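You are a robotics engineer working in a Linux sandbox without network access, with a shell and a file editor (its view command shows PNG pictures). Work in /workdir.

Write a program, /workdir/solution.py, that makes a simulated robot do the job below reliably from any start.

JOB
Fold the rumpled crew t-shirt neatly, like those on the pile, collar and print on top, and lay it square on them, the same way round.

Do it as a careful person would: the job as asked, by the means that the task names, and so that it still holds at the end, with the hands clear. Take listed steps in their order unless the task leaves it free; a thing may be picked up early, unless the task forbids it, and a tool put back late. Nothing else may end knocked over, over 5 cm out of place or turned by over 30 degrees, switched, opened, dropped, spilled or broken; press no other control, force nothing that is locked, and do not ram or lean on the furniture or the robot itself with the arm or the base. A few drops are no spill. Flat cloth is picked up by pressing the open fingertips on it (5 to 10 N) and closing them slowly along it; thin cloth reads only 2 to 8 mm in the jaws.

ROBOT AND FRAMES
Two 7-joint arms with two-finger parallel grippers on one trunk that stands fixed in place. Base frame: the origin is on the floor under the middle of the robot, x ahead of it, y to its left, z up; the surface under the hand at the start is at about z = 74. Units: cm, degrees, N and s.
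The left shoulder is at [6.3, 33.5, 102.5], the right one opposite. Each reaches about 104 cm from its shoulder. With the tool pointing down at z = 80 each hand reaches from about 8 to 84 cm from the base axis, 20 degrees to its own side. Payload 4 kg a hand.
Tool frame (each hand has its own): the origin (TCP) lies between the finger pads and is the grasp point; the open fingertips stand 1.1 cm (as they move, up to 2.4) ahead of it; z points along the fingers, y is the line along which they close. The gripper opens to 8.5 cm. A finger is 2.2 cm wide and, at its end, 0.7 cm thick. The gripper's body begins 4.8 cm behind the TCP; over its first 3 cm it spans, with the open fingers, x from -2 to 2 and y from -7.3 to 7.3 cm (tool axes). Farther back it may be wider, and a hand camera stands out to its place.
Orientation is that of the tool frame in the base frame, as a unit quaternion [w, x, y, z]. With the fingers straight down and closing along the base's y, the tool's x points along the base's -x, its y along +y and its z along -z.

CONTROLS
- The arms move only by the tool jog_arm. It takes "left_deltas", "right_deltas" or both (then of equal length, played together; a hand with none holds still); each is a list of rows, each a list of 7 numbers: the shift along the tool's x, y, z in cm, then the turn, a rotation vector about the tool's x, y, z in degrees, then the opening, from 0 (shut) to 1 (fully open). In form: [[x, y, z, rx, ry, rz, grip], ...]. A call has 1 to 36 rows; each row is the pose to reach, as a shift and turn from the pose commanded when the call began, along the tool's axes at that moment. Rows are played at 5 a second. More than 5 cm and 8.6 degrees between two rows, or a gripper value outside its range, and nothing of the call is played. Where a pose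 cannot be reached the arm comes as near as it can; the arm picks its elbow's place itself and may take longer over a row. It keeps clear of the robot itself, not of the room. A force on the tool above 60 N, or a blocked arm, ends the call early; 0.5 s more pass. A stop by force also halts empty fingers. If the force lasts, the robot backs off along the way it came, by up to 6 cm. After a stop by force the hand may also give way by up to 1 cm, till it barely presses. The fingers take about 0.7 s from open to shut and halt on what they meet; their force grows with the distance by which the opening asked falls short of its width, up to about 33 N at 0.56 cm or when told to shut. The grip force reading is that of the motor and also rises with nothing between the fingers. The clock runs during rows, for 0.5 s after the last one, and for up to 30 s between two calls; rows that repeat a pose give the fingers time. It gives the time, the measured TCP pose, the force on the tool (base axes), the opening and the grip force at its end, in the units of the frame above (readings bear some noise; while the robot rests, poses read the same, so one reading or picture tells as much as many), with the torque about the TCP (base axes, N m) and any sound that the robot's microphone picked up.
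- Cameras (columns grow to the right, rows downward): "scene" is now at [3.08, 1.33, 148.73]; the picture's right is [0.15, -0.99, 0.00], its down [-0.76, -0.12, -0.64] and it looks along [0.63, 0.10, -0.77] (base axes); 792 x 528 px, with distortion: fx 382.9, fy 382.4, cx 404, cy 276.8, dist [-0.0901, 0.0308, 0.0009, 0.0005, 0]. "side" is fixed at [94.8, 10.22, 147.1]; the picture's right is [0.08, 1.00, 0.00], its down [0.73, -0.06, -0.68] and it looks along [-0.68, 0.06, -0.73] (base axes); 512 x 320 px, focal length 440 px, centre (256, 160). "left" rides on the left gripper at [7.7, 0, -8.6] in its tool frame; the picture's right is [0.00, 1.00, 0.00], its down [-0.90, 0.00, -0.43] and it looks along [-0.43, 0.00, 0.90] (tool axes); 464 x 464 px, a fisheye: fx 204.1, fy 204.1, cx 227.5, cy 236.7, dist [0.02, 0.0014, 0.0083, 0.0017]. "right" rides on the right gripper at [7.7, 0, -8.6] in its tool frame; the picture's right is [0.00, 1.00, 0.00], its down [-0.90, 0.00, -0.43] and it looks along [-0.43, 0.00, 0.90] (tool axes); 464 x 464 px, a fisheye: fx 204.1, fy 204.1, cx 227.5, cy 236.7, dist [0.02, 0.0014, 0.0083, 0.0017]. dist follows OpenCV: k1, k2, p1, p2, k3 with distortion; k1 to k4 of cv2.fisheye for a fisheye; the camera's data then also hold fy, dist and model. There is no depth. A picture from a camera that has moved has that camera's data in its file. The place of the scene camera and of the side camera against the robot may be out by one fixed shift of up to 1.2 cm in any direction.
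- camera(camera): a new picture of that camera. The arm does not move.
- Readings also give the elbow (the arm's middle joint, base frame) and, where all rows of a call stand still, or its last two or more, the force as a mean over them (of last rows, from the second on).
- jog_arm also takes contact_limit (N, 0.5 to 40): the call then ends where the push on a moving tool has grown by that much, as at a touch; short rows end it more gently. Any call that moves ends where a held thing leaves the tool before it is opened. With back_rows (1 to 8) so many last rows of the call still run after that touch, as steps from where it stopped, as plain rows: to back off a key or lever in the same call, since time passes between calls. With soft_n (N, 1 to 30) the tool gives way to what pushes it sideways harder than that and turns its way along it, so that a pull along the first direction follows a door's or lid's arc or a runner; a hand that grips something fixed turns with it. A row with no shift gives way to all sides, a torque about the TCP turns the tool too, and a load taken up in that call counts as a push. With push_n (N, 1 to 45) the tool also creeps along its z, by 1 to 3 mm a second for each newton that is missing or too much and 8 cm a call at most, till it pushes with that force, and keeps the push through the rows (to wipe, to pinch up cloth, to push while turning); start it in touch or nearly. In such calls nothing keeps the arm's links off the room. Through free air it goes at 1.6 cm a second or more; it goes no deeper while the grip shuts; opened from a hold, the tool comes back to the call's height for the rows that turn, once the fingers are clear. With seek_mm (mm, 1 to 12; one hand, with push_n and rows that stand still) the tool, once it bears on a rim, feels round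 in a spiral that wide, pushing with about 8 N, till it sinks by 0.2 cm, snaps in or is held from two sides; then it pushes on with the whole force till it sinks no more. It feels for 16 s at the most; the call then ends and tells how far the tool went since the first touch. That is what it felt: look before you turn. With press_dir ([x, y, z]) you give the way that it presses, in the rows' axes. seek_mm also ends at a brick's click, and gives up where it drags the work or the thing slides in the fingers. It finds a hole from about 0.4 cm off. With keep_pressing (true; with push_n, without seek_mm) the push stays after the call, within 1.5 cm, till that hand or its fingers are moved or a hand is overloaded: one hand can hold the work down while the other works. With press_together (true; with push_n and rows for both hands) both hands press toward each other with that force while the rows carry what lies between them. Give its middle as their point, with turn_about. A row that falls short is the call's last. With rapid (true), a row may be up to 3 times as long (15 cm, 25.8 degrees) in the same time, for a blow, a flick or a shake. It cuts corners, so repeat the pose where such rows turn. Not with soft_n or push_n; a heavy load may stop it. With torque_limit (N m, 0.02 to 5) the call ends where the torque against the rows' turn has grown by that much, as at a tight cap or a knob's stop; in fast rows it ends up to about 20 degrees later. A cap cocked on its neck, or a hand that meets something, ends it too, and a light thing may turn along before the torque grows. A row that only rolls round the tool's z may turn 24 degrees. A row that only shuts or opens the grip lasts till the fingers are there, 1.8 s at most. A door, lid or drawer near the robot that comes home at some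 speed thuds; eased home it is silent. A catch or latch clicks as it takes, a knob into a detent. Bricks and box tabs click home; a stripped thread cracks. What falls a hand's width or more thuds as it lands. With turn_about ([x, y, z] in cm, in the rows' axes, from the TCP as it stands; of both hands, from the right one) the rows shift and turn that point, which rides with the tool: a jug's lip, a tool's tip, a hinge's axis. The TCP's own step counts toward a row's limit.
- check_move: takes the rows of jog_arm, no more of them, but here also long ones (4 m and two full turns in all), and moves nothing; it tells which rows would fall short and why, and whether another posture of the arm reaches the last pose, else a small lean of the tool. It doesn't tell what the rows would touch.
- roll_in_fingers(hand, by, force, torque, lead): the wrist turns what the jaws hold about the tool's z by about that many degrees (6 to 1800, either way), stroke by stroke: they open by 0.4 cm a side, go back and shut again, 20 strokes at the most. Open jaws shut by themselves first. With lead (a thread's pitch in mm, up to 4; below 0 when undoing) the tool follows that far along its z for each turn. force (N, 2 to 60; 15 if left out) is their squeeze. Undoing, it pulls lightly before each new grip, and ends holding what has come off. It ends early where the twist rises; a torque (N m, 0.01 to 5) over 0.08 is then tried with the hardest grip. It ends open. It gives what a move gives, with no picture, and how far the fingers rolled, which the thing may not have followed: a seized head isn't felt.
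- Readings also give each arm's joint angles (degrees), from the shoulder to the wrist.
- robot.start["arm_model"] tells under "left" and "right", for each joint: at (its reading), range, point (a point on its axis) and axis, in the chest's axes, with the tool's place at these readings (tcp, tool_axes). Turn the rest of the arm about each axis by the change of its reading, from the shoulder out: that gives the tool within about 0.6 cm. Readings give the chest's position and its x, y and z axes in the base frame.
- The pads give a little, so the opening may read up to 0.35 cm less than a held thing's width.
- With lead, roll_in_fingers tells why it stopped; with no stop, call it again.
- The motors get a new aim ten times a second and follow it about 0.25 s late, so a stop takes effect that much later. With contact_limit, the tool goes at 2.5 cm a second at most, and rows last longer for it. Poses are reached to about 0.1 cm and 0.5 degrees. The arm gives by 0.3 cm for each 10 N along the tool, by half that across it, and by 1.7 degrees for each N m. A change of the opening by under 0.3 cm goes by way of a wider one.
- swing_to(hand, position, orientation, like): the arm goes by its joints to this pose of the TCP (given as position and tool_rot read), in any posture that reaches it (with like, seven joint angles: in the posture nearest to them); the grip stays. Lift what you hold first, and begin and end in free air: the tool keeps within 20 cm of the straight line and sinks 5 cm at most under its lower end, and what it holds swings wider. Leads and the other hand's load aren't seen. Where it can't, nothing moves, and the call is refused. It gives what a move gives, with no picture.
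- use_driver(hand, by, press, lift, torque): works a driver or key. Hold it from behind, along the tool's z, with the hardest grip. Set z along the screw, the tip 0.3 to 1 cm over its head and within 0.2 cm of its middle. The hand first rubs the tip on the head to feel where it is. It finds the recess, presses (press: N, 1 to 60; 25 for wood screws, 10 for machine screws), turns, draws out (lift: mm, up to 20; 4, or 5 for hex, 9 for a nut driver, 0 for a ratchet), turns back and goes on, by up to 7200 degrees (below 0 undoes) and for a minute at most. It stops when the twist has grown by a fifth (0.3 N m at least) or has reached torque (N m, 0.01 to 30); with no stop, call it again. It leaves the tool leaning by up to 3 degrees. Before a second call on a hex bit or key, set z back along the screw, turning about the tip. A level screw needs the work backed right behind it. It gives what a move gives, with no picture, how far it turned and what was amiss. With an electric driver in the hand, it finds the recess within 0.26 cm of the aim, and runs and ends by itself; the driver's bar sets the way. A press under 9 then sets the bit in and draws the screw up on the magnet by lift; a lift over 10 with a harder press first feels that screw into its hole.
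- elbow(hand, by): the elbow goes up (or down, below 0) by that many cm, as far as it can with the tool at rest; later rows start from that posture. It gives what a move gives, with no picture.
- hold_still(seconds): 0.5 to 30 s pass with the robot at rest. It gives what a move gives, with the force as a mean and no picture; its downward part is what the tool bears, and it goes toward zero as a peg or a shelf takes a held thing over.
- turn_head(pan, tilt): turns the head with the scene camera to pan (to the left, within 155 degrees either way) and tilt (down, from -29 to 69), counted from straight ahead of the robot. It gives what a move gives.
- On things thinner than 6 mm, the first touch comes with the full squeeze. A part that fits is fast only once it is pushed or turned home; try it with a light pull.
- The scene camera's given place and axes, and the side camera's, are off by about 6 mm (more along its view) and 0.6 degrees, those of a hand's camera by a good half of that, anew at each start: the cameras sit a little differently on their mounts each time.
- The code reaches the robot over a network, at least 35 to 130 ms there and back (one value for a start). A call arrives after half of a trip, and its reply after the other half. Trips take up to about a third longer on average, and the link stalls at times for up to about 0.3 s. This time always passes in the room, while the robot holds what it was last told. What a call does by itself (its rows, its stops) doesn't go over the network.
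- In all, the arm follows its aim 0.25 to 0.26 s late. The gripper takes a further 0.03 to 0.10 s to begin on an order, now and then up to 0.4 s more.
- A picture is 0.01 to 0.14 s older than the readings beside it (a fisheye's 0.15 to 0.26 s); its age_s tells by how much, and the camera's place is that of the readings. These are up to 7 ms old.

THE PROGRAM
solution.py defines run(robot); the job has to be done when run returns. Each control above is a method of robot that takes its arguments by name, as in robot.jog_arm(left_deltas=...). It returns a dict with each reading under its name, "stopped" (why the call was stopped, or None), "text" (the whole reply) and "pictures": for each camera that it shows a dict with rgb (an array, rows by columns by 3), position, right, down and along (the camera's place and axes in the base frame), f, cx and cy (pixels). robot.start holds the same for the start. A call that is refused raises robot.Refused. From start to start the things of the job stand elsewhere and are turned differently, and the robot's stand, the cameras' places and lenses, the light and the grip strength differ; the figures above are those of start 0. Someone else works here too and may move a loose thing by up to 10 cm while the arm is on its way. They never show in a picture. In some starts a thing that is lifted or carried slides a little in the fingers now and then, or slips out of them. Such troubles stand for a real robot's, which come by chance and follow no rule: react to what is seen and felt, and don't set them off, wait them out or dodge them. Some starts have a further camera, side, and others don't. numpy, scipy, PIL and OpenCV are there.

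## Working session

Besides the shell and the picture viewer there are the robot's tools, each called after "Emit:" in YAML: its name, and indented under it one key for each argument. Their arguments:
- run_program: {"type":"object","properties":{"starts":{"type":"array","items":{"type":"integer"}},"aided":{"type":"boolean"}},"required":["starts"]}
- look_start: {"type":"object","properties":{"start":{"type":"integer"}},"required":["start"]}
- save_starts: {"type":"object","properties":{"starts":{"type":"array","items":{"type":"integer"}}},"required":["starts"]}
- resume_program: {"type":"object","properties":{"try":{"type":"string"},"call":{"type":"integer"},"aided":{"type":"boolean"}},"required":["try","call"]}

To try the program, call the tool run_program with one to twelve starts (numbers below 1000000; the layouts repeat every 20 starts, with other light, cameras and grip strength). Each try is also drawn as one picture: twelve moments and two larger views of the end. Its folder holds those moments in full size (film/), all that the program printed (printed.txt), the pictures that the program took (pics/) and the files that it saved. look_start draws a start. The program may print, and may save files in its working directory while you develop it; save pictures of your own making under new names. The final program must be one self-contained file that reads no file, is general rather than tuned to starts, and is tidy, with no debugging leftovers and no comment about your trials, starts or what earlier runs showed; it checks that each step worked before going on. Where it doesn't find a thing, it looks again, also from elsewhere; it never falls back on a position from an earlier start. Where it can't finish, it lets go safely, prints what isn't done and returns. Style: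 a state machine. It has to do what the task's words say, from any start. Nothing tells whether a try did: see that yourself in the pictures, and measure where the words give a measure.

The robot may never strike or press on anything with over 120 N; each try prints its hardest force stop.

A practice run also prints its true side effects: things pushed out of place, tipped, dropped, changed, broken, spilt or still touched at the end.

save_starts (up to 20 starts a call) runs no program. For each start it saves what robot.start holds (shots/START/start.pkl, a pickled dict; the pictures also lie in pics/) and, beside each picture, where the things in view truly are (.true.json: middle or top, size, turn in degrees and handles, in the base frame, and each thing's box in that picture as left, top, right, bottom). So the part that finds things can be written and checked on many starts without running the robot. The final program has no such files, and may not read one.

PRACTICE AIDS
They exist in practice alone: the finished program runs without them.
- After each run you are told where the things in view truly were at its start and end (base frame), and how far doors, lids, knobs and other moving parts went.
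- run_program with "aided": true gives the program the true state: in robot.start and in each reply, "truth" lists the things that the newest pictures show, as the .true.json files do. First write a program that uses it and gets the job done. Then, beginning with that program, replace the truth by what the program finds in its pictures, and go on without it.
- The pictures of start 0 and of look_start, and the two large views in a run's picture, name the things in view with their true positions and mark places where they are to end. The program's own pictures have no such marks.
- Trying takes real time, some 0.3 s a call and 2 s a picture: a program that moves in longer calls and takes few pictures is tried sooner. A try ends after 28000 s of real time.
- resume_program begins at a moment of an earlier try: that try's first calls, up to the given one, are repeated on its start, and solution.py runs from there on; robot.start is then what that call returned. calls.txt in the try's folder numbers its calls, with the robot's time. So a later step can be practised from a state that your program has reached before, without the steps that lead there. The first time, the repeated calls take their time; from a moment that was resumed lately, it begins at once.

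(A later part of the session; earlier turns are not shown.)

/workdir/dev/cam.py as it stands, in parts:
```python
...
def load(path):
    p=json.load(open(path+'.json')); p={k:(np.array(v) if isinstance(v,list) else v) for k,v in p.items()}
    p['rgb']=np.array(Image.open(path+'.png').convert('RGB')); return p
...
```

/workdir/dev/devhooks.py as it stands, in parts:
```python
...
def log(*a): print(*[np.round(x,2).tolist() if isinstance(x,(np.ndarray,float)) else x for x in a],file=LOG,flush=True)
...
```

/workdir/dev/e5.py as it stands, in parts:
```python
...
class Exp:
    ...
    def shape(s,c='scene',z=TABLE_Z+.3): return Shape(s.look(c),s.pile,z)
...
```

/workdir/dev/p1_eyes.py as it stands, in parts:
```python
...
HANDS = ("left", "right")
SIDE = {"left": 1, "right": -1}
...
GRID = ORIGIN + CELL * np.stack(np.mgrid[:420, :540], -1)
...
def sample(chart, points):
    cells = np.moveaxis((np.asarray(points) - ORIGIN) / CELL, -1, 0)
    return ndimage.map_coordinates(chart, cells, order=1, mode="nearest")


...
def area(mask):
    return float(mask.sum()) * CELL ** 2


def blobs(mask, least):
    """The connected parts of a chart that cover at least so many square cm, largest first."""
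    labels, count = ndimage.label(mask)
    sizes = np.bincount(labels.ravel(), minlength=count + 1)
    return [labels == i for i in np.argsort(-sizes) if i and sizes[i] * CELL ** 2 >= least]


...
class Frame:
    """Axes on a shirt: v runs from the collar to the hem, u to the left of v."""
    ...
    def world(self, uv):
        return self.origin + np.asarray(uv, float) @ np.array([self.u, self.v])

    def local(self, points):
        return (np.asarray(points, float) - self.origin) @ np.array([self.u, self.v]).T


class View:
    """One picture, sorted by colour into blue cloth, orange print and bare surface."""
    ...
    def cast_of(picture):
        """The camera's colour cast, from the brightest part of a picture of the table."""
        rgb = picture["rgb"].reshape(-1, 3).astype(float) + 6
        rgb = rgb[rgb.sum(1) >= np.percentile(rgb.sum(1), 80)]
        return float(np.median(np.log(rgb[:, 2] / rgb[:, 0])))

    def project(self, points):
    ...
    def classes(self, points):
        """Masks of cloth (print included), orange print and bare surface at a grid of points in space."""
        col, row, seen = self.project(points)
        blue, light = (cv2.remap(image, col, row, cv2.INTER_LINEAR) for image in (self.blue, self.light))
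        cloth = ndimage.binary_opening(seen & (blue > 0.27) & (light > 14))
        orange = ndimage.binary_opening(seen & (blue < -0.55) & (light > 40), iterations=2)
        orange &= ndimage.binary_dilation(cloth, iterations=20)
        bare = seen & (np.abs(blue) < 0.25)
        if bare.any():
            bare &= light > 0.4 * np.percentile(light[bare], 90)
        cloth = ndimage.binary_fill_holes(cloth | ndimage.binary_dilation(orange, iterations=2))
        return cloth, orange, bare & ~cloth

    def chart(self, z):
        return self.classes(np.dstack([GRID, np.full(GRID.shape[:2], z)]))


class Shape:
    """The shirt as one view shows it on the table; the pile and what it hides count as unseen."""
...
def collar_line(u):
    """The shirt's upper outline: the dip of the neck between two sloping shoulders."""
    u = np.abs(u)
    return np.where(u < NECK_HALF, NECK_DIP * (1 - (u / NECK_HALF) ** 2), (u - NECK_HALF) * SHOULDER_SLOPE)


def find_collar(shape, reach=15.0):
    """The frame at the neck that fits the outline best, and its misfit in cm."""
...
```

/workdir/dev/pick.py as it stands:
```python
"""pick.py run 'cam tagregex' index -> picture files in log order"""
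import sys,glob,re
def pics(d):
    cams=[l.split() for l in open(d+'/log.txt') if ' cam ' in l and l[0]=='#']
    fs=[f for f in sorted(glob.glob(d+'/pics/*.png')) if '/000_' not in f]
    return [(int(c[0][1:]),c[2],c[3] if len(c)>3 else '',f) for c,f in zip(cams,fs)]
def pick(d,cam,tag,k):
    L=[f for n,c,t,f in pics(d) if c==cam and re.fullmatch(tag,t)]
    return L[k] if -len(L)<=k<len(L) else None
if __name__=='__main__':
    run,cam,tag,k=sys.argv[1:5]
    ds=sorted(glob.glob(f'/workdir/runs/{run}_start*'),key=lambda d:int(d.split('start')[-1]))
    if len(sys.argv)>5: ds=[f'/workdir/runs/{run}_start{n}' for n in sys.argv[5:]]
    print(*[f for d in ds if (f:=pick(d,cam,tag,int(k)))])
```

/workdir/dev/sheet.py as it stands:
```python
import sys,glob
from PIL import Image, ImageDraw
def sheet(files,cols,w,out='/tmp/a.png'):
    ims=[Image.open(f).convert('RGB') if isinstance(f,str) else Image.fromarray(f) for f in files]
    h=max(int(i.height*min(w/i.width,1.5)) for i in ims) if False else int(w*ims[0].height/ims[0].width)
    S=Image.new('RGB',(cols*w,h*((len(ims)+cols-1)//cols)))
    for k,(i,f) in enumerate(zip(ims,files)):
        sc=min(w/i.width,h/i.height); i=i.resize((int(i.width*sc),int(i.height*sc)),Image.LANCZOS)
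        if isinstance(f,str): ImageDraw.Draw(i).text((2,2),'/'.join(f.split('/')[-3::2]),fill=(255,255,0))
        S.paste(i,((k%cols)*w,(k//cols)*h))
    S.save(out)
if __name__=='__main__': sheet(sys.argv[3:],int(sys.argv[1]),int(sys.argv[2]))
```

View /tmp/a.png

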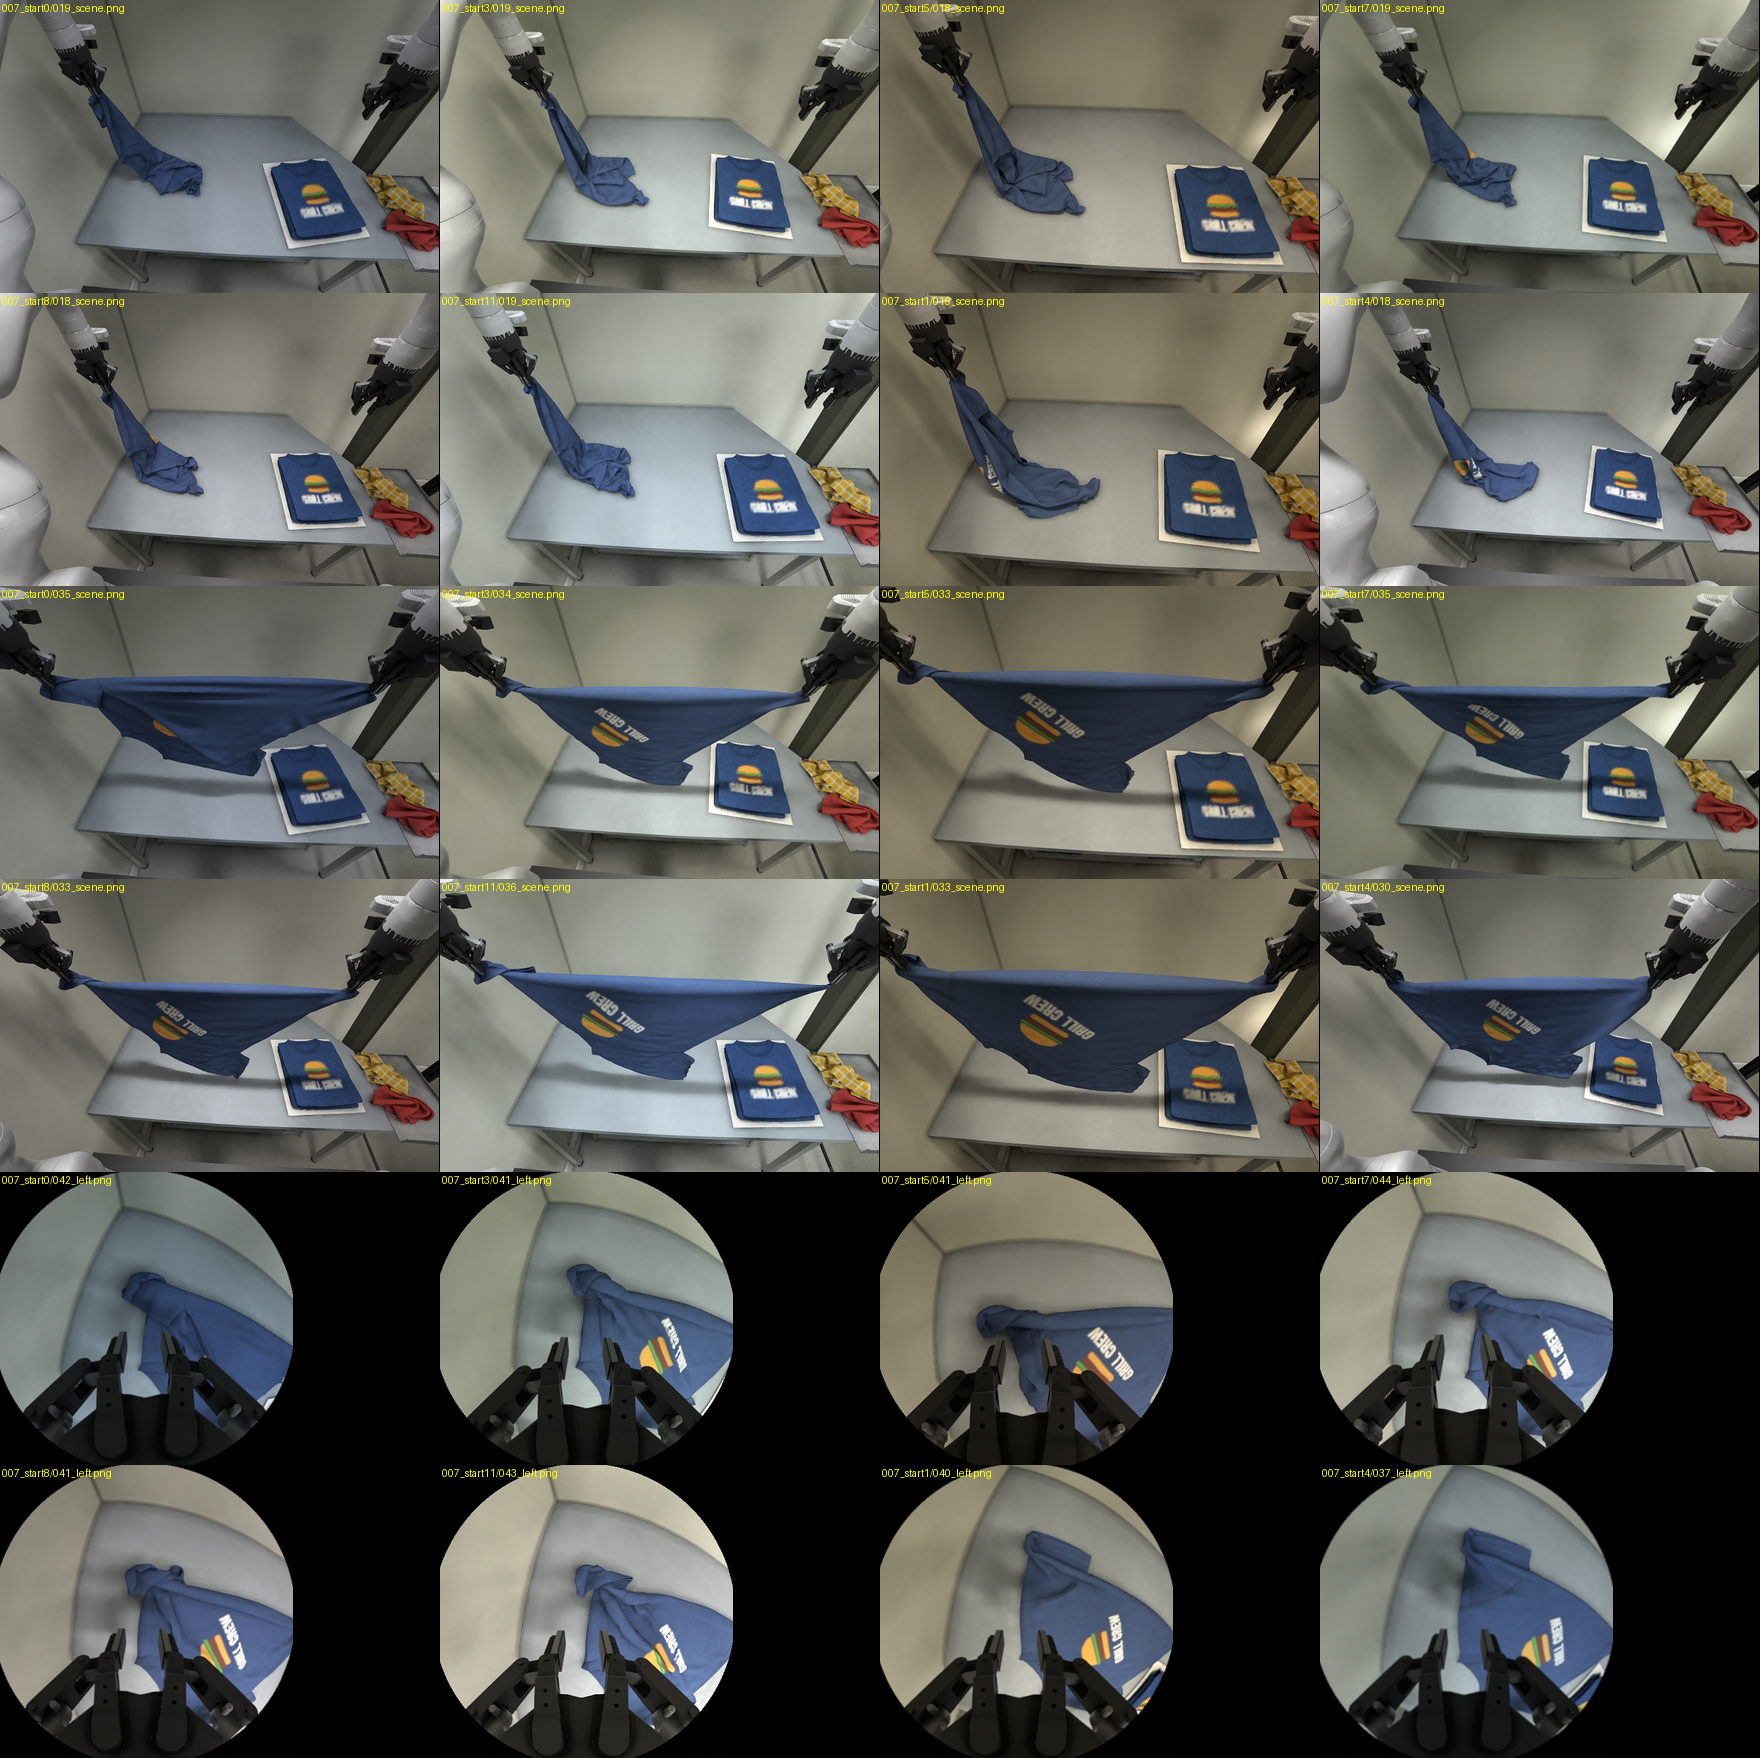

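```bash
cd /workdir/dev; cat > t8.py <<'E'
import pickle,sys
exec(open('p1_eyes.py').read())
from cam import load
from pick import *
from PIL import Image
ims=[]
for n,cam,tag in ((1,'left','shape<shift<pinch_pair'),(1,'right','shape<shift<pinch_pair'),(4,'right','shape<shift<pinch_pair<J'),(9,'left','shape<shift<pinch_pair<J')):
    d=f'/workdir/runs/007_start{n}'
    cast=View.cast_of(load(d+f'/pics/000_{cam}'))
    v=View(load(pick(d,cam,tag,0)[:-4]),cast)
    cl,o,b=v.chart(74.3)
    col,row,seen=v.project(np.dstack([GRID,np.full(GRID.shape[:2],74.3)]))
    im=cv2.remap(v.cam['rgb'],col,row,cv2.INTER_LINEAR)
    m=np.dstack([b*200,o*200,cl*200]).astype('u1')
    ims.append(np.vstack([im[::-1,::-1],m[::-1,::-1]])[:,:430])
Image.fromarray(np.hstack(ims)).save('/tmp/a.png')
E
python3 t8.py; for n in 0 1 2 4 6 9 10 11; do echo $n $(grep -A1 "park<J" ../runs/007_start$n/log.txt | grep own | head -1); done; for n in 0 1 2 4 6 7 9 10 11; do echo $n $(grep own ../runs/007_start$n/log.txt | tail -1); done
```

```text
0 own [[54.7, -5.3, 74.8], [43.7, 33.2, 74.1], [34.0, 29.8, 76.9], [69.9, -3.6, 74.2]] neck [48.9, 12.9, 74.6] open 0.42 top 78.1
1
2
4
6
9
10
11
0 own [[66.0, -24.3, 78.9], [50.7, -25.6, 78.9], [51.6, -27.5, 78.8], [57.8, -35.9, 80.0]] neck [66.2, -33.2, 79.2] open 0.24 top 86.0
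1 own [[34.0, -42.0, 74.9], [42.1, -25.8, 78.8], [58.8, -27.6, 78.8], [56.5, -38.0, 79.8]] neck [68.3, -34.2, 78.9] open 0.27 top 86.5
2 own [[68.5, -33.9, 78.9], [69.3, -46.7, 78.9], [49.6, -35.6, 78.8], [57.3, -42.4, 79.5]] neck [65.0, -34.2, 80.6] open 0.27 top 84.6
4 own [[73.5, -35.2, 79.0], [68.8, -50.1, 80.2], [50.7, -29.0, 78.8], [60.8, -35.3, 80.4]] neck [66.0, -35.9, 80.5] open 0.25 top 86.4
6 own [[70.6, -31.2, 78.9], [71.8, -46.2, 80.1], [51.4, -27.8, 78.8], [60.0, -34.7, 79.7]] neck [67.2, -30.2, 80.7] open 0.28 top 83.4
7 own [[72.9, -20.4, 77.4], [64.9, -36.9, 78.9], [44.6, -31.2, 78.8], [53.9, -34.2, 81.2]] neck [62.0, -32.4, 79.8] open 0.26 top 85.6
9 own [[37.2, -38.2, 79.0], [32.5, -33.2, 75.3], [51.5, -25.5, 78.8], [58.1, -37.7, 79.4]] neck [62.7, -35.2, 79.0] open 0.27 top 86.9
10 own [[69.0, -35.8, 78.9], [62.5, -39.3, 79.0], [56.3, -35.1, 78.8], [54.3, -40.6, 81.4]] neck [65.9, -37.9, 81.0] open 0.22 top 85.3
11 own [[37.9, -43.3, 79.8], [47.2, -31.9, 79.9], [49.1, -33.2, 78.8], [56.5, -39.8, 78.9]] neck [64.7, -37.4, 78.9] open 0.25 top 87.1
```

View /tmp/a.png

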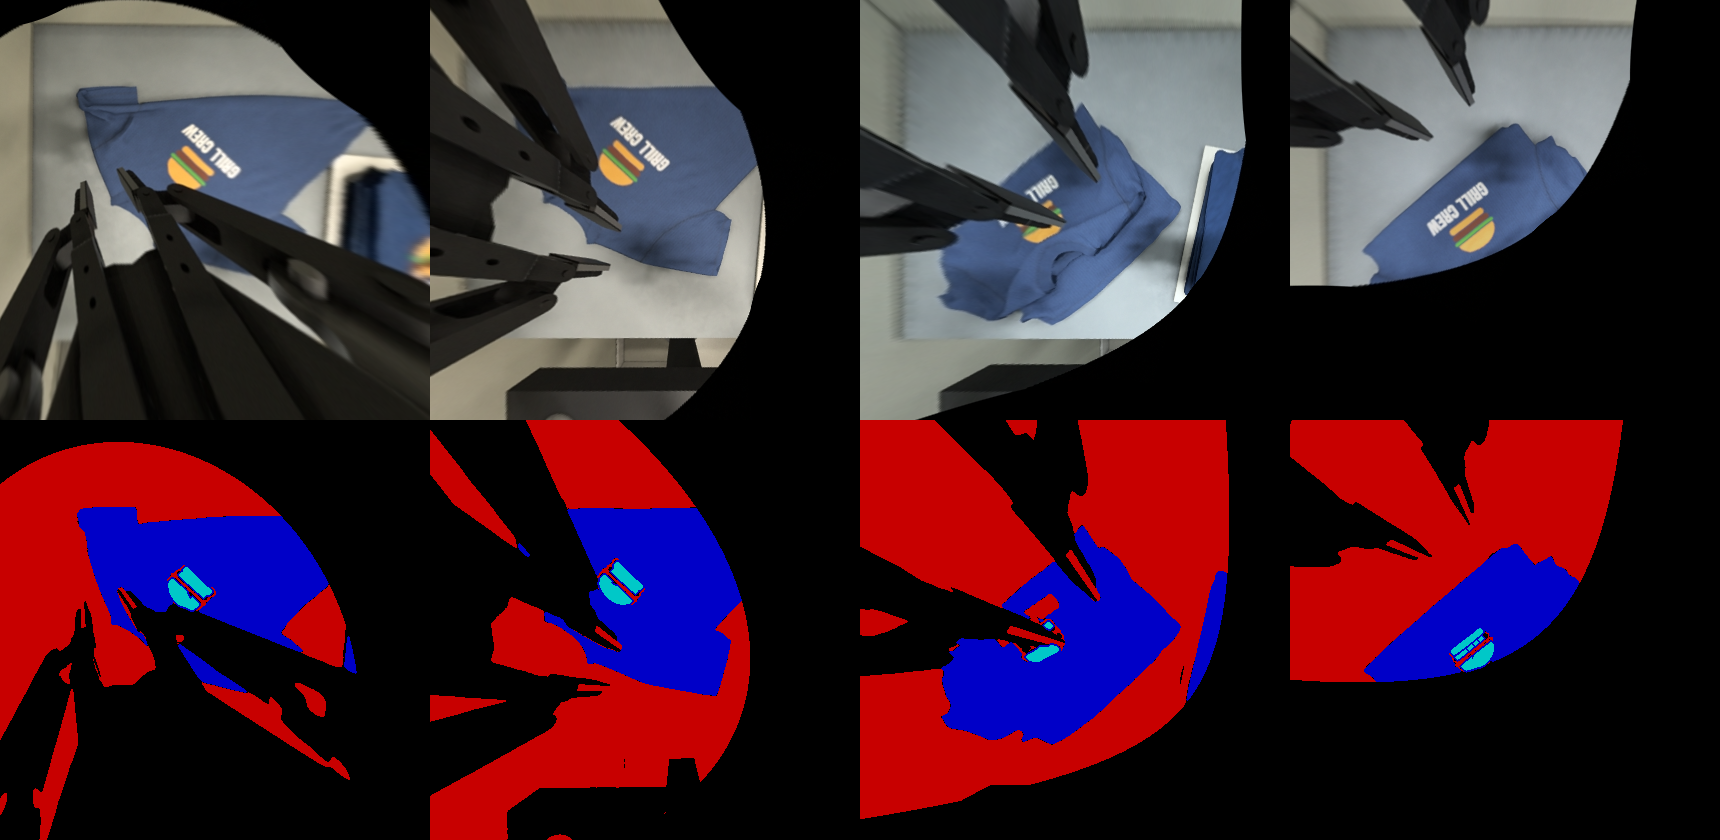

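```bash
cd /workdir/dev; python3 - <<'E'
from pick import *
from PIL import Image
import numpy as np
from sheet import sheet
ims=[]
for n in (0,2,4,6,7,10,1,11):
    d=f'/workdir/runs/007_start{n}'
    ims.append(np.array(Image.open(pick(d,'scene','snap',0)).convert('RGB').crop((470,240,770,470)).resize((600,460),Image.LANCZOS)))
ims=[np.clip(i*1.35,0,255).astype('u1') for i in ims]
sheet(ims,4,450)
E
```

```text
(no output)
```

View /tmp/a.png

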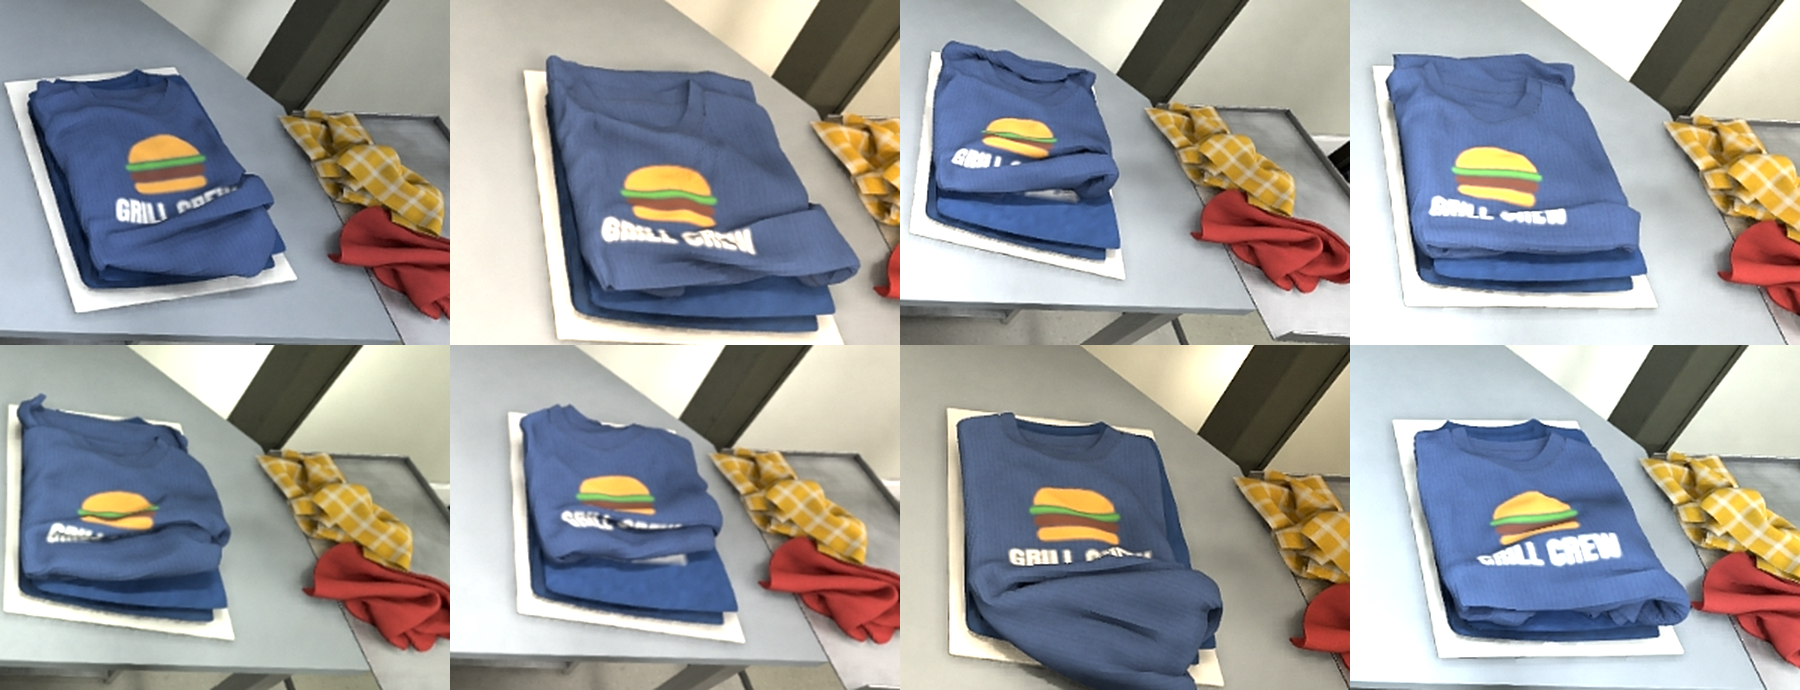

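View /workdir/runs/007_start6/film.png

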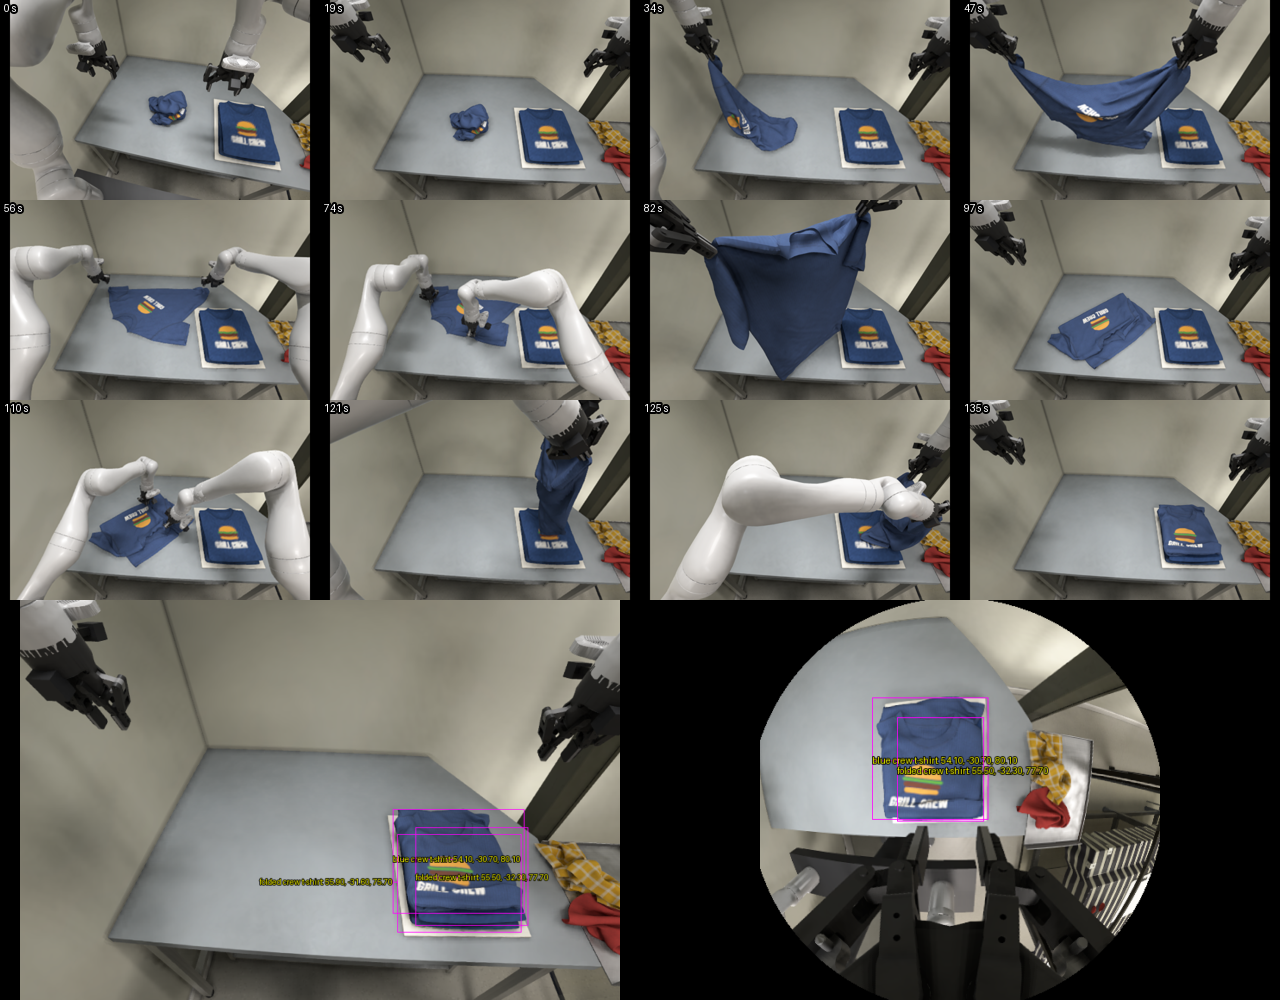

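```bash
cd /workdir/dev; python3 - <<'E'
s=open('p1_eyes.py').read()
s=s.replace("""        cloth = ndimage.binary_fill_holes(cloth | ndimage.binary_dilation(orange, iterations=2))
        return cloth, orange, bare & ~cloth
""","""        cloth = ndimage.binary_fill_holes(cloth | ndimage.binary_dilation(orange, iterations=2))
        bare = ndimage.binary_opening(bare & ~cloth, iterations=2)
        return cloth, orange, np.any([np.zeros_like(bare), *blobs(bare, 60)], axis=0)
""")
open('p1_eyes.py','w').write(s)
E
cat > t9.py <<'E'
import pickle,sys,re
exec(open('p1_eyes.py').read())
from cam import load
from pick import *
def shp(d,cam,tag,k=0,z=74.3):
    f=pick(d,cam,tag,k)
    if not f: return
    L=[l.split() for l in open(d+'/log.txt') if l.startswith('pile')][0]
    pile=Frame((float(L[1]),float(L[2])),float(L[5]))
    return Shape(View(load(f[:-4]),View.cast_of(load(d+f'/pics/000_{cam}'))),pile,z)
def reg(near,far,xy):
    P=near.edge; P=P[(np.linalg.norm(P-xy,axis=1)<20)&(sample(far.unseen,P)<.3)]
    fit=optimize.least_squares(lambda d:np.r_[sample(far.depth,P-d)-.15,d*.3],np.zeros(2)+.01,loss='cauchy',f_scale=.5)
    r=fit.fun[:-2]; return fit.x.round(2).tolist(),round(float(np.mean(np.abs(r)<.6)),2),len(P)
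if __name__=='__main__':
  for n in range(12):
    d=f'/workdir/runs/007_start{n}'
    sh=shp(d,'scene','shape'); F,e=find_collar(sh)
    us=np.arange(10,34,3.)
    print(n,round(e,2),'print',F.local(GRID[sh.print].mean(0)).round(1),round(area(sh.print)),'L',sample(sh.depth,F.world(np.c_[us,collar_line(us)])).round(1),'R',sample(sh.depth,F.world(np.c_[-us,collar_line(us)])).round(1))
    print('    ',[reg(shp(d,h,'shape<shift<pinch_pair'),sh,F.world([SIDE[h]*22,8])) for h in HANDS],end=' ')
    sh=shp(d,'scene','shape<J')
    if sh and n!=8: print([reg(shp(d,h,'shape<shift<pinch_pair<J'),sh,p) for h,p in zip(HANDS,((76,16),(58,0)))],end='')
    print()
E
python3 t9.py
```

```text
0 0.17 print [ 0.4 15.1] 10 L [-0.1 -0.2 -0.4 -0.8  1.8  3.3  1.  -2. ] R [-0.2 -0.1 -0.1  0.2  0.5  0.1 -0.3 -0.7]
     [([-0.26, -0.9], 0.8, 392), ([0.74, -0.81], 1.0, 354)] [([-0.71, -0.93], 1.0, 280), ([0.48, -0.35], 1.0, 334)]
1 0.16 print [-0.1 19.2] 56 L [ 0.   0.2  0.3  0.2  0.  -0.3 -0.9 -0.5] R [ 0.   0.2  0.6  0.9  1.   0.6  0.2 -0.2]
     [([0.46, -0.83], 0.87, 422), ([1.46, -1.15], 1.0, 344)] [([1.31, -1.83], 1.0, 283), ([1.62, -1.55], 1.0, 302)]
2 0.48 print [-0.4 21.5] 58 L [-0.8 -0.5 -0.4 -0.4 -0.7 -1.2 -1.6 -0.3] R [-0.7 -0.4 -0.1  0.1  0.  -0.1 -0.3 -0.5]
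     [([-0.89, -0.86], 0.89, 429), ([-0.91, 0.47], 1.0, 377)] [([-1.31, 0.38], 0.96, 285), ([-1.02, 0.98], 1.0, 303)]
3 0.15 print [ 1.2 18.2] 50 L [-0.  -0.2 -0.4 -0.9 -0.6  1.4  1.8 -1.3] R [-0.2 -0.1 -0.1 -0.3 -0.3 -0.8 -1.3 -1.9]
     [([-0.13, -0.19], 0.9, 367), ([0.9, 0.56], 0.97, 341)] 
4 0.09 print [-0.8 20. ] 49 L [-0.3 -0.1  0.  -0.1 -0.4 -1.1 -1.5 -1. ] R [-0.2 -0.1  0.3  0.7  1.   0.7  0.4  0. ]
     [([-0.82, -0.45], 0.86, 405), ([-0.09, 0.63], 0.94, 383)] [([-1.14, 0.25], 0.98, 294), ([-0.48, 0.83], 1.0, 317)]
5 0.3 print [ 2.  15.3] 51 L [ 0.1  0.   1.2  2.7  1.9 -1.1 -4.3 -7.5] R [ 0.4 -0.1 -0.6 -1.1 -1.7 -2.7 -3.9 -5.2]
     [([-1.58, -0.4], 0.87, 351), ([-0.68, -0.41], 1.0, 289)] 
6 0.11 print [-0.7 20.1] 51 L [-0.3 -0.   0.2  0.2  0.  -0.4 -0.8 -0.9] R [-0.1  0.   0.5  0.9  1.3  0.9  0.7  0.2]
     [([-0.58, -0.08], 0.9, 408), ([0.59, -0.02], 1.0, 365)] [([-0.51, -0.27], 1.0, 279), ([0.54, -0.04], 1.0, 292)]
7 0.2 print [ 0.8 17.8] 36 L [ 0.3 -0.  -0.4 -1.  -0.1  3.   1.2 -1.8] R [-0.1 -0.2 -0.1 -0.2 -0.4 -1.2 -1.8 -2.5]
     [([-1.97, -2.93], 0.79, 379), ([-0.09, -2.51], 0.95, 303)] [([-0.98, -3.31], 1.0, 277), ([0.01, -1.38], 1.0, 337)]
8 0.15 print [ 0.1 17.9] 46 L [-0.1 -0.2 -0.3 -0.9  0.2  2.2  1.2 -1.9] R [-0.2 -0.   0.1  0.3  0.1 -0.4 -1.  -1.7]
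     [([-0.52, -0.18], 0.76, 358), ([0.78, -1.23], 1.0, 319)] 
9 0.13 print [-0.7 20.2] 49 L [-0.2 -0.   0.1  0.1 -0.1 -0.4 -0.8 -1.1] R [-0.2 -0.1  0.2  0.5  0.9  0.8  0.3 -0.4]
     [([-1.48, -1.45], 0.86, 415), ([-0.48, 0.2], 0.97, 375)] [([-2.48, 0.29], 0.99, 281), ([-0.98, 0.57], 1.0, 293)]
10 0.13 print [-0.1 19.6] 48 L [ 0.   0.1  0.4  0.4  0.3  0.  -0.4 -0.2] R [-0.1  0.1  0.4  0.7  0.8  0.4  0.1 -0.2]
     [([0.98, 1.37], 0.86, 399), ([0.53, 0.68], 1.0, 366)] [([-0.09, 0.84], 0.97, 289), ([-0.14, 1.21], 0.99, 337)]
11 0.17 print [ 1.  17.1] 40 L [ 0.1 -0.  -0.3 -0.6 -0.9  1.8  2.6 -0.2] R [-0.1  0.   0.2  0.4  0.3 -0.2 -0.6 -1.2]
     [([-1.63, -1.9], 0.77, 416), ([0.5, -1.65], 1.0, 333)] [([-0.2, -1.55], 0.98, 286), ([0.13, -1.54], 1.0, 312)]
```

```bash
cd /workdir; ls; ls dev; wc -l dev/p1_eyes.py dev/p2_arms.py dev/e5.py; cat dev/p1_eyes.py
```

```text
dev
pics
runs
shots
solution.py
start0
cam.py
devhooks.py
dry5.py
e1.py
e2.py
e3.py
e4.py
e5.py
fake.py
kin.py
lib.py
log.txt
mk3.py
mk4.py
mk5.py
p1_eyes.py
p1_old.py
p2_arms.py
p2_old.py
pick.py
pin.py
sheet.py
t1.py
t2.py
t3.py
t4.py
t5.py
t6.py
t7.py
t8.py
t9.py
tops.py
  190 dev/p1_eyes.py
  165 dev/p2_arms.py
  156 dev/e5.py
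  511 total
import cv2
import numpy as np
from scipy import ndimage, optimize
from scipy.spatial.transform import Rotation

HANDS = ("left", "right")
SIDE = {"left": 1, "right": -1}
OTHER = {"left": "right", "right": "left"}
TABLE_Z, PILE_Z = 74.0, 78.7
PILE_SIZE = (27.0, 34.5)

# ---------------------------------------------------------------- charts: the table seen from above

CELL = 0.25
ORIGIN = np.array([10.0, -70.0])
GRID = ORIGIN + CELL * np.stack(np.mgrid[:420, :540], -1)
WORK_AREA = np.all((GRID > [22, -57]) & (GRID < [108, 57]), axis=-1)


def unit(v):
    return np.asarray(v, float) / (np.linalg.norm(v) + 1e-9)


def heading(v):
    return float(np.degrees(np.arctan2(v[1], v[0])))


def toward(angle):
    return np.array([np.cos(np.radians(angle)), np.sin(np.radians(angle))])


def sample(chart, points):
    cells = np.moveaxis((np.asarray(points) - ORIGIN) / CELL, -1, 0)
    return ndimage.map_coordinates(chart, cells, order=1, mode="nearest")


def depth_inside(mask):
    """Distance to the outline in cm: above 0 inside the mask, below 0 outside."""
    inside, outside = ndimage.distance_transform_edt(mask), ndimage.distance_transform_edt(~mask)
    return ndimage.gaussian_filter(np.where(mask, inside - 0.5, 0.5 - outside), 1.0) * CELL


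def area(mask):
    return float(mask.sum()) * CELL ** 2


def blobs(mask, least):
    """The connected parts of a chart that cover at least so many square cm, largest first."""
    labels, count = ndimage.label(mask)
    sizes = np.bincount(labels.ravel(), minlength=count + 1)
    return [labels == i for i in np.argsort(-sizes) if i and sizes[i] * CELL ** 2 >= least]


def outline(mask):
    rings = cv2.findContours(mask.astype(np.uint8), cv2.RETR_EXTERNAL, cv2.CHAIN_APPROX_NONE)[0]
    return ORIGIN + CELL * max(rings, key=len)[:, 0, ::-1]


class Frame:
    """Axes on a shirt: v runs from the collar to the hem, u to the left of v."""

    def __init__(self, origin, angle):
        self.origin, self.angle = np.array(origin, float), float(angle)
        self.v, self.u = toward(angle), toward(angle + 90)

    def world(self, uv):
        return self.origin + np.asarray(uv, float) @ np.array([self.u, self.v])

    def local(self, points):
        return (np.asarray(points, float) - self.origin) @ np.array([self.u, self.v]).T


class View:
    """One picture, sorted by colour into blue cloth, orange print and bare surface."""

    def __init__(self, picture, cast):
        self.cam = picture
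        rgb = cv2.GaussianBlur(picture["rgb"].astype(np.float32), (0, 0), 0.7) + 6
        self.blue = np.log(rgb[..., 2] / rgb[..., 0]) - cast
        self.light = rgb.mean(-1)

    @staticmethod
    def cast_of(picture):
        """The camera's colour cast, from the brightest part of a picture of the table."""
        rgb = picture["rgb"].reshape(-1, 3).astype(float) + 6
        rgb = rgb[rgb.sum(1) >= np.percentile(rgb.sum(1), 80)]
        return float(np.median(np.log(rgb[:, 2] / rgb[:, 0])))

    def project(self, points):
        cam = self.cam
        offset = np.asarray(points, float) - cam["position"]
        x, y, z = (offset @ np.asarray(cam[axis]) for axis in ("right", "down", "along"))
        k = cam.get("dist", np.zeros(5))
        if cam.get("model") == "fisheye":
            radius = np.hypot(x, y) + 1e-9
            angle = np.arctan2(radius, z)
            bent = angle * np.polyval([k[3], k[2], k[1], k[0], 1], angle ** 2)
            a, b = x / radius * bent, y / radius * bent
            seen = bent * cam["f"] < 0.47 * self.light.shape[0]
        else:
            x, y = x / np.maximum(z, 1), y / np.maximum(z, 1)
            r2 = x * x + y * y
            gain = np.polyval([k[4], k[1], k[0], 1], r2)
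            a = x * gain + 2 * k[2] * x * y + k[3] * (r2 + 2 * x * x)
            b = y * gain + 2 * k[3] * x * y + k[2] * (r2 + 2 * y * y)
            seen = (z > 1) & (r2 < 3)
        col, row = a * cam["f"] + cam["cx"], b * cam.get("fy", cam["f"]) + cam["cy"]
        seen &= (col > 0) & (row > 0) & (col < self.light.shape[1] - 1) & (row < self.light.shape[0] - 1)
        return col.astype(np.float32), row.astype(np.float32), seen

    def classes(self, points):
        """Masks of cloth (print included), orange print and bare surface at a grid of points in space."""
        col, row, seen = self.project(points)
        blue, light = (cv2.remap(image, col, row, cv2.INTER_LINEAR) for image in (self.blue, self.light))
        cloth = ndimage.binary_opening(seen & (blue > 0.27) & (light > 14))
        orange = ndimage.binary_opening(seen & (blue < -0.55) & (light > 40), iterations=2)
        orange &= ndimage.binary_dilation(cloth, iterations=20)
        bare = seen & (np.abs(blue) < 0.25)
        if bare.any():
            bare &= light > 0.4 * np.percentile(light[bare], 90)
        cloth = ndimage.binary_fill_holes(cloth | ndimage.binary_dilation(orange, iterations=2))
        bare = ndimage.binary_opening(bare & ~cloth, iterations=2)
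        return cloth, orange, np.any([np.zeros_like(bare), *blobs(bare, 60)], axis=0)

    def chart(self, z):
        return self.classes(np.dstack([GRID, np.full(GRID.shape[:2], z)]))


class Shape:
    """The shirt as one view shows it on the table; the pile and what it hides count as unseen."""

    def __init__(self, view, pile, z=TABLE_Z + 0.3):
        cloth, orange, bare = view.chart(z)
        eye = np.asarray(view.cam["position"])
        for level in (z, PILE_Z):
            uv = np.abs(pile.local(eye[:2] + (GRID - eye[:2]) * (eye[2] - level) / (eye[2] - z)))
            clear = (uv[..., 0] > PILE_SIZE[0] / 2 + 1.8) | (uv[..., 1] > PILE_SIZE[1] / 2 + 2.2)
            cloth, bare = cloth & clear, bare & clear
        self.parts = blobs(cloth & WORK_AREA, 20)
        self.mask = self.parts[0] if self.parts else np.zeros_like(cloth)
        self.print = orange & self.mask
        self.edge = GRID[self.mask & ndimage.binary_dilation(bare, iterations=2)]
        gap, nearest = ndimage.distance_transform_edt(~(self.mask | bare), return_indices=True)
        self.depth = depth_inside(self.mask[tuple(nearest)])
        self.unseen = ndimage.gaussian_filter((gap * CELL > 0.8).astype(float), 2)

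    def tip_near(self, point, direction, radius):
        """The end of the cloth in a direction within a circle, or None."""
        cloth = GRID[np.any([self.mask, *self.parts], axis=0) & (np.linalg.norm(GRID - point, axis=-1) < radius)]
        if len(cloth) < 30:
            return None
        ahead = cloth @ direction
        tip = cloth[ahead > ahead.max() - 1.5].mean(0)
        return tip + direction * (ahead.max() - tip @ direction)


# ---------------------------------------------------------------- finding the collar

NECK_HALF, NECK_DIP, SHOULDER_SLOPE = 7.0, 1.8, 0.48


def collar_line(u):
    """The shirt's upper outline: the dip of the neck between two sloping shoulders."""
    u = np.abs(u)
    return np.where(u < NECK_HALF, NECK_DIP * (1 - (u / NECK_HALF) ** 2), (u - NECK_HALF) * SHOULDER_SLOPE)


def find_collar(shape, reach=15.0):
    """The frame at the neck that fits the outline best, and its misfit in cm."""
    u = np.linspace(-reach, reach, int(2 * reach) + 1)
    edge = np.c_[u, collar_line(u)]
    weight = np.where(np.abs(u) <= NECK_HALF + 1, 1.0, 0.5)
    chest = np.array([[a, b] for a in (-9, 0, 9) for b in (8, 14)], float)

    def misfit(pose):
        frame = Frame(pose[:2], pose[2])
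        points = frame.world(edge)
        unseen = sample(shape.unseen, points)
        return np.r_[weight * (1 - unseen) * sample(shape.depth, points), 0.5 * weight * unseen,
                     np.minimum(sample(shape.depth, frame.world(chest)) - 2, 0)]

    ring = outline(shape.mask)[::3]
    guesses = []
    for a, b, point in zip(np.roll(ring, 9, 0), np.roll(ring, -9, 0), ring):
        angle = heading(b - a) + 90
        guesses.append(np.r_[point - NECK_DIP * toward(angle), angle])
    guesses.sort(key=lambda pose: np.sum(misfit(pose) ** 2))
    best = min((optimize.least_squares(misfit, pose, x_scale=[1, 1, 5], diff_step=1e-3, max_nfev=20)
                for pose in guesses[:12]), key=lambda fit: fit.cost)
    return Frame(best.x[:2], (best.x[2] + 180) % 360 - 180), float(np.sqrt(2 * best.cost / np.sum(weight ** 2)))
```

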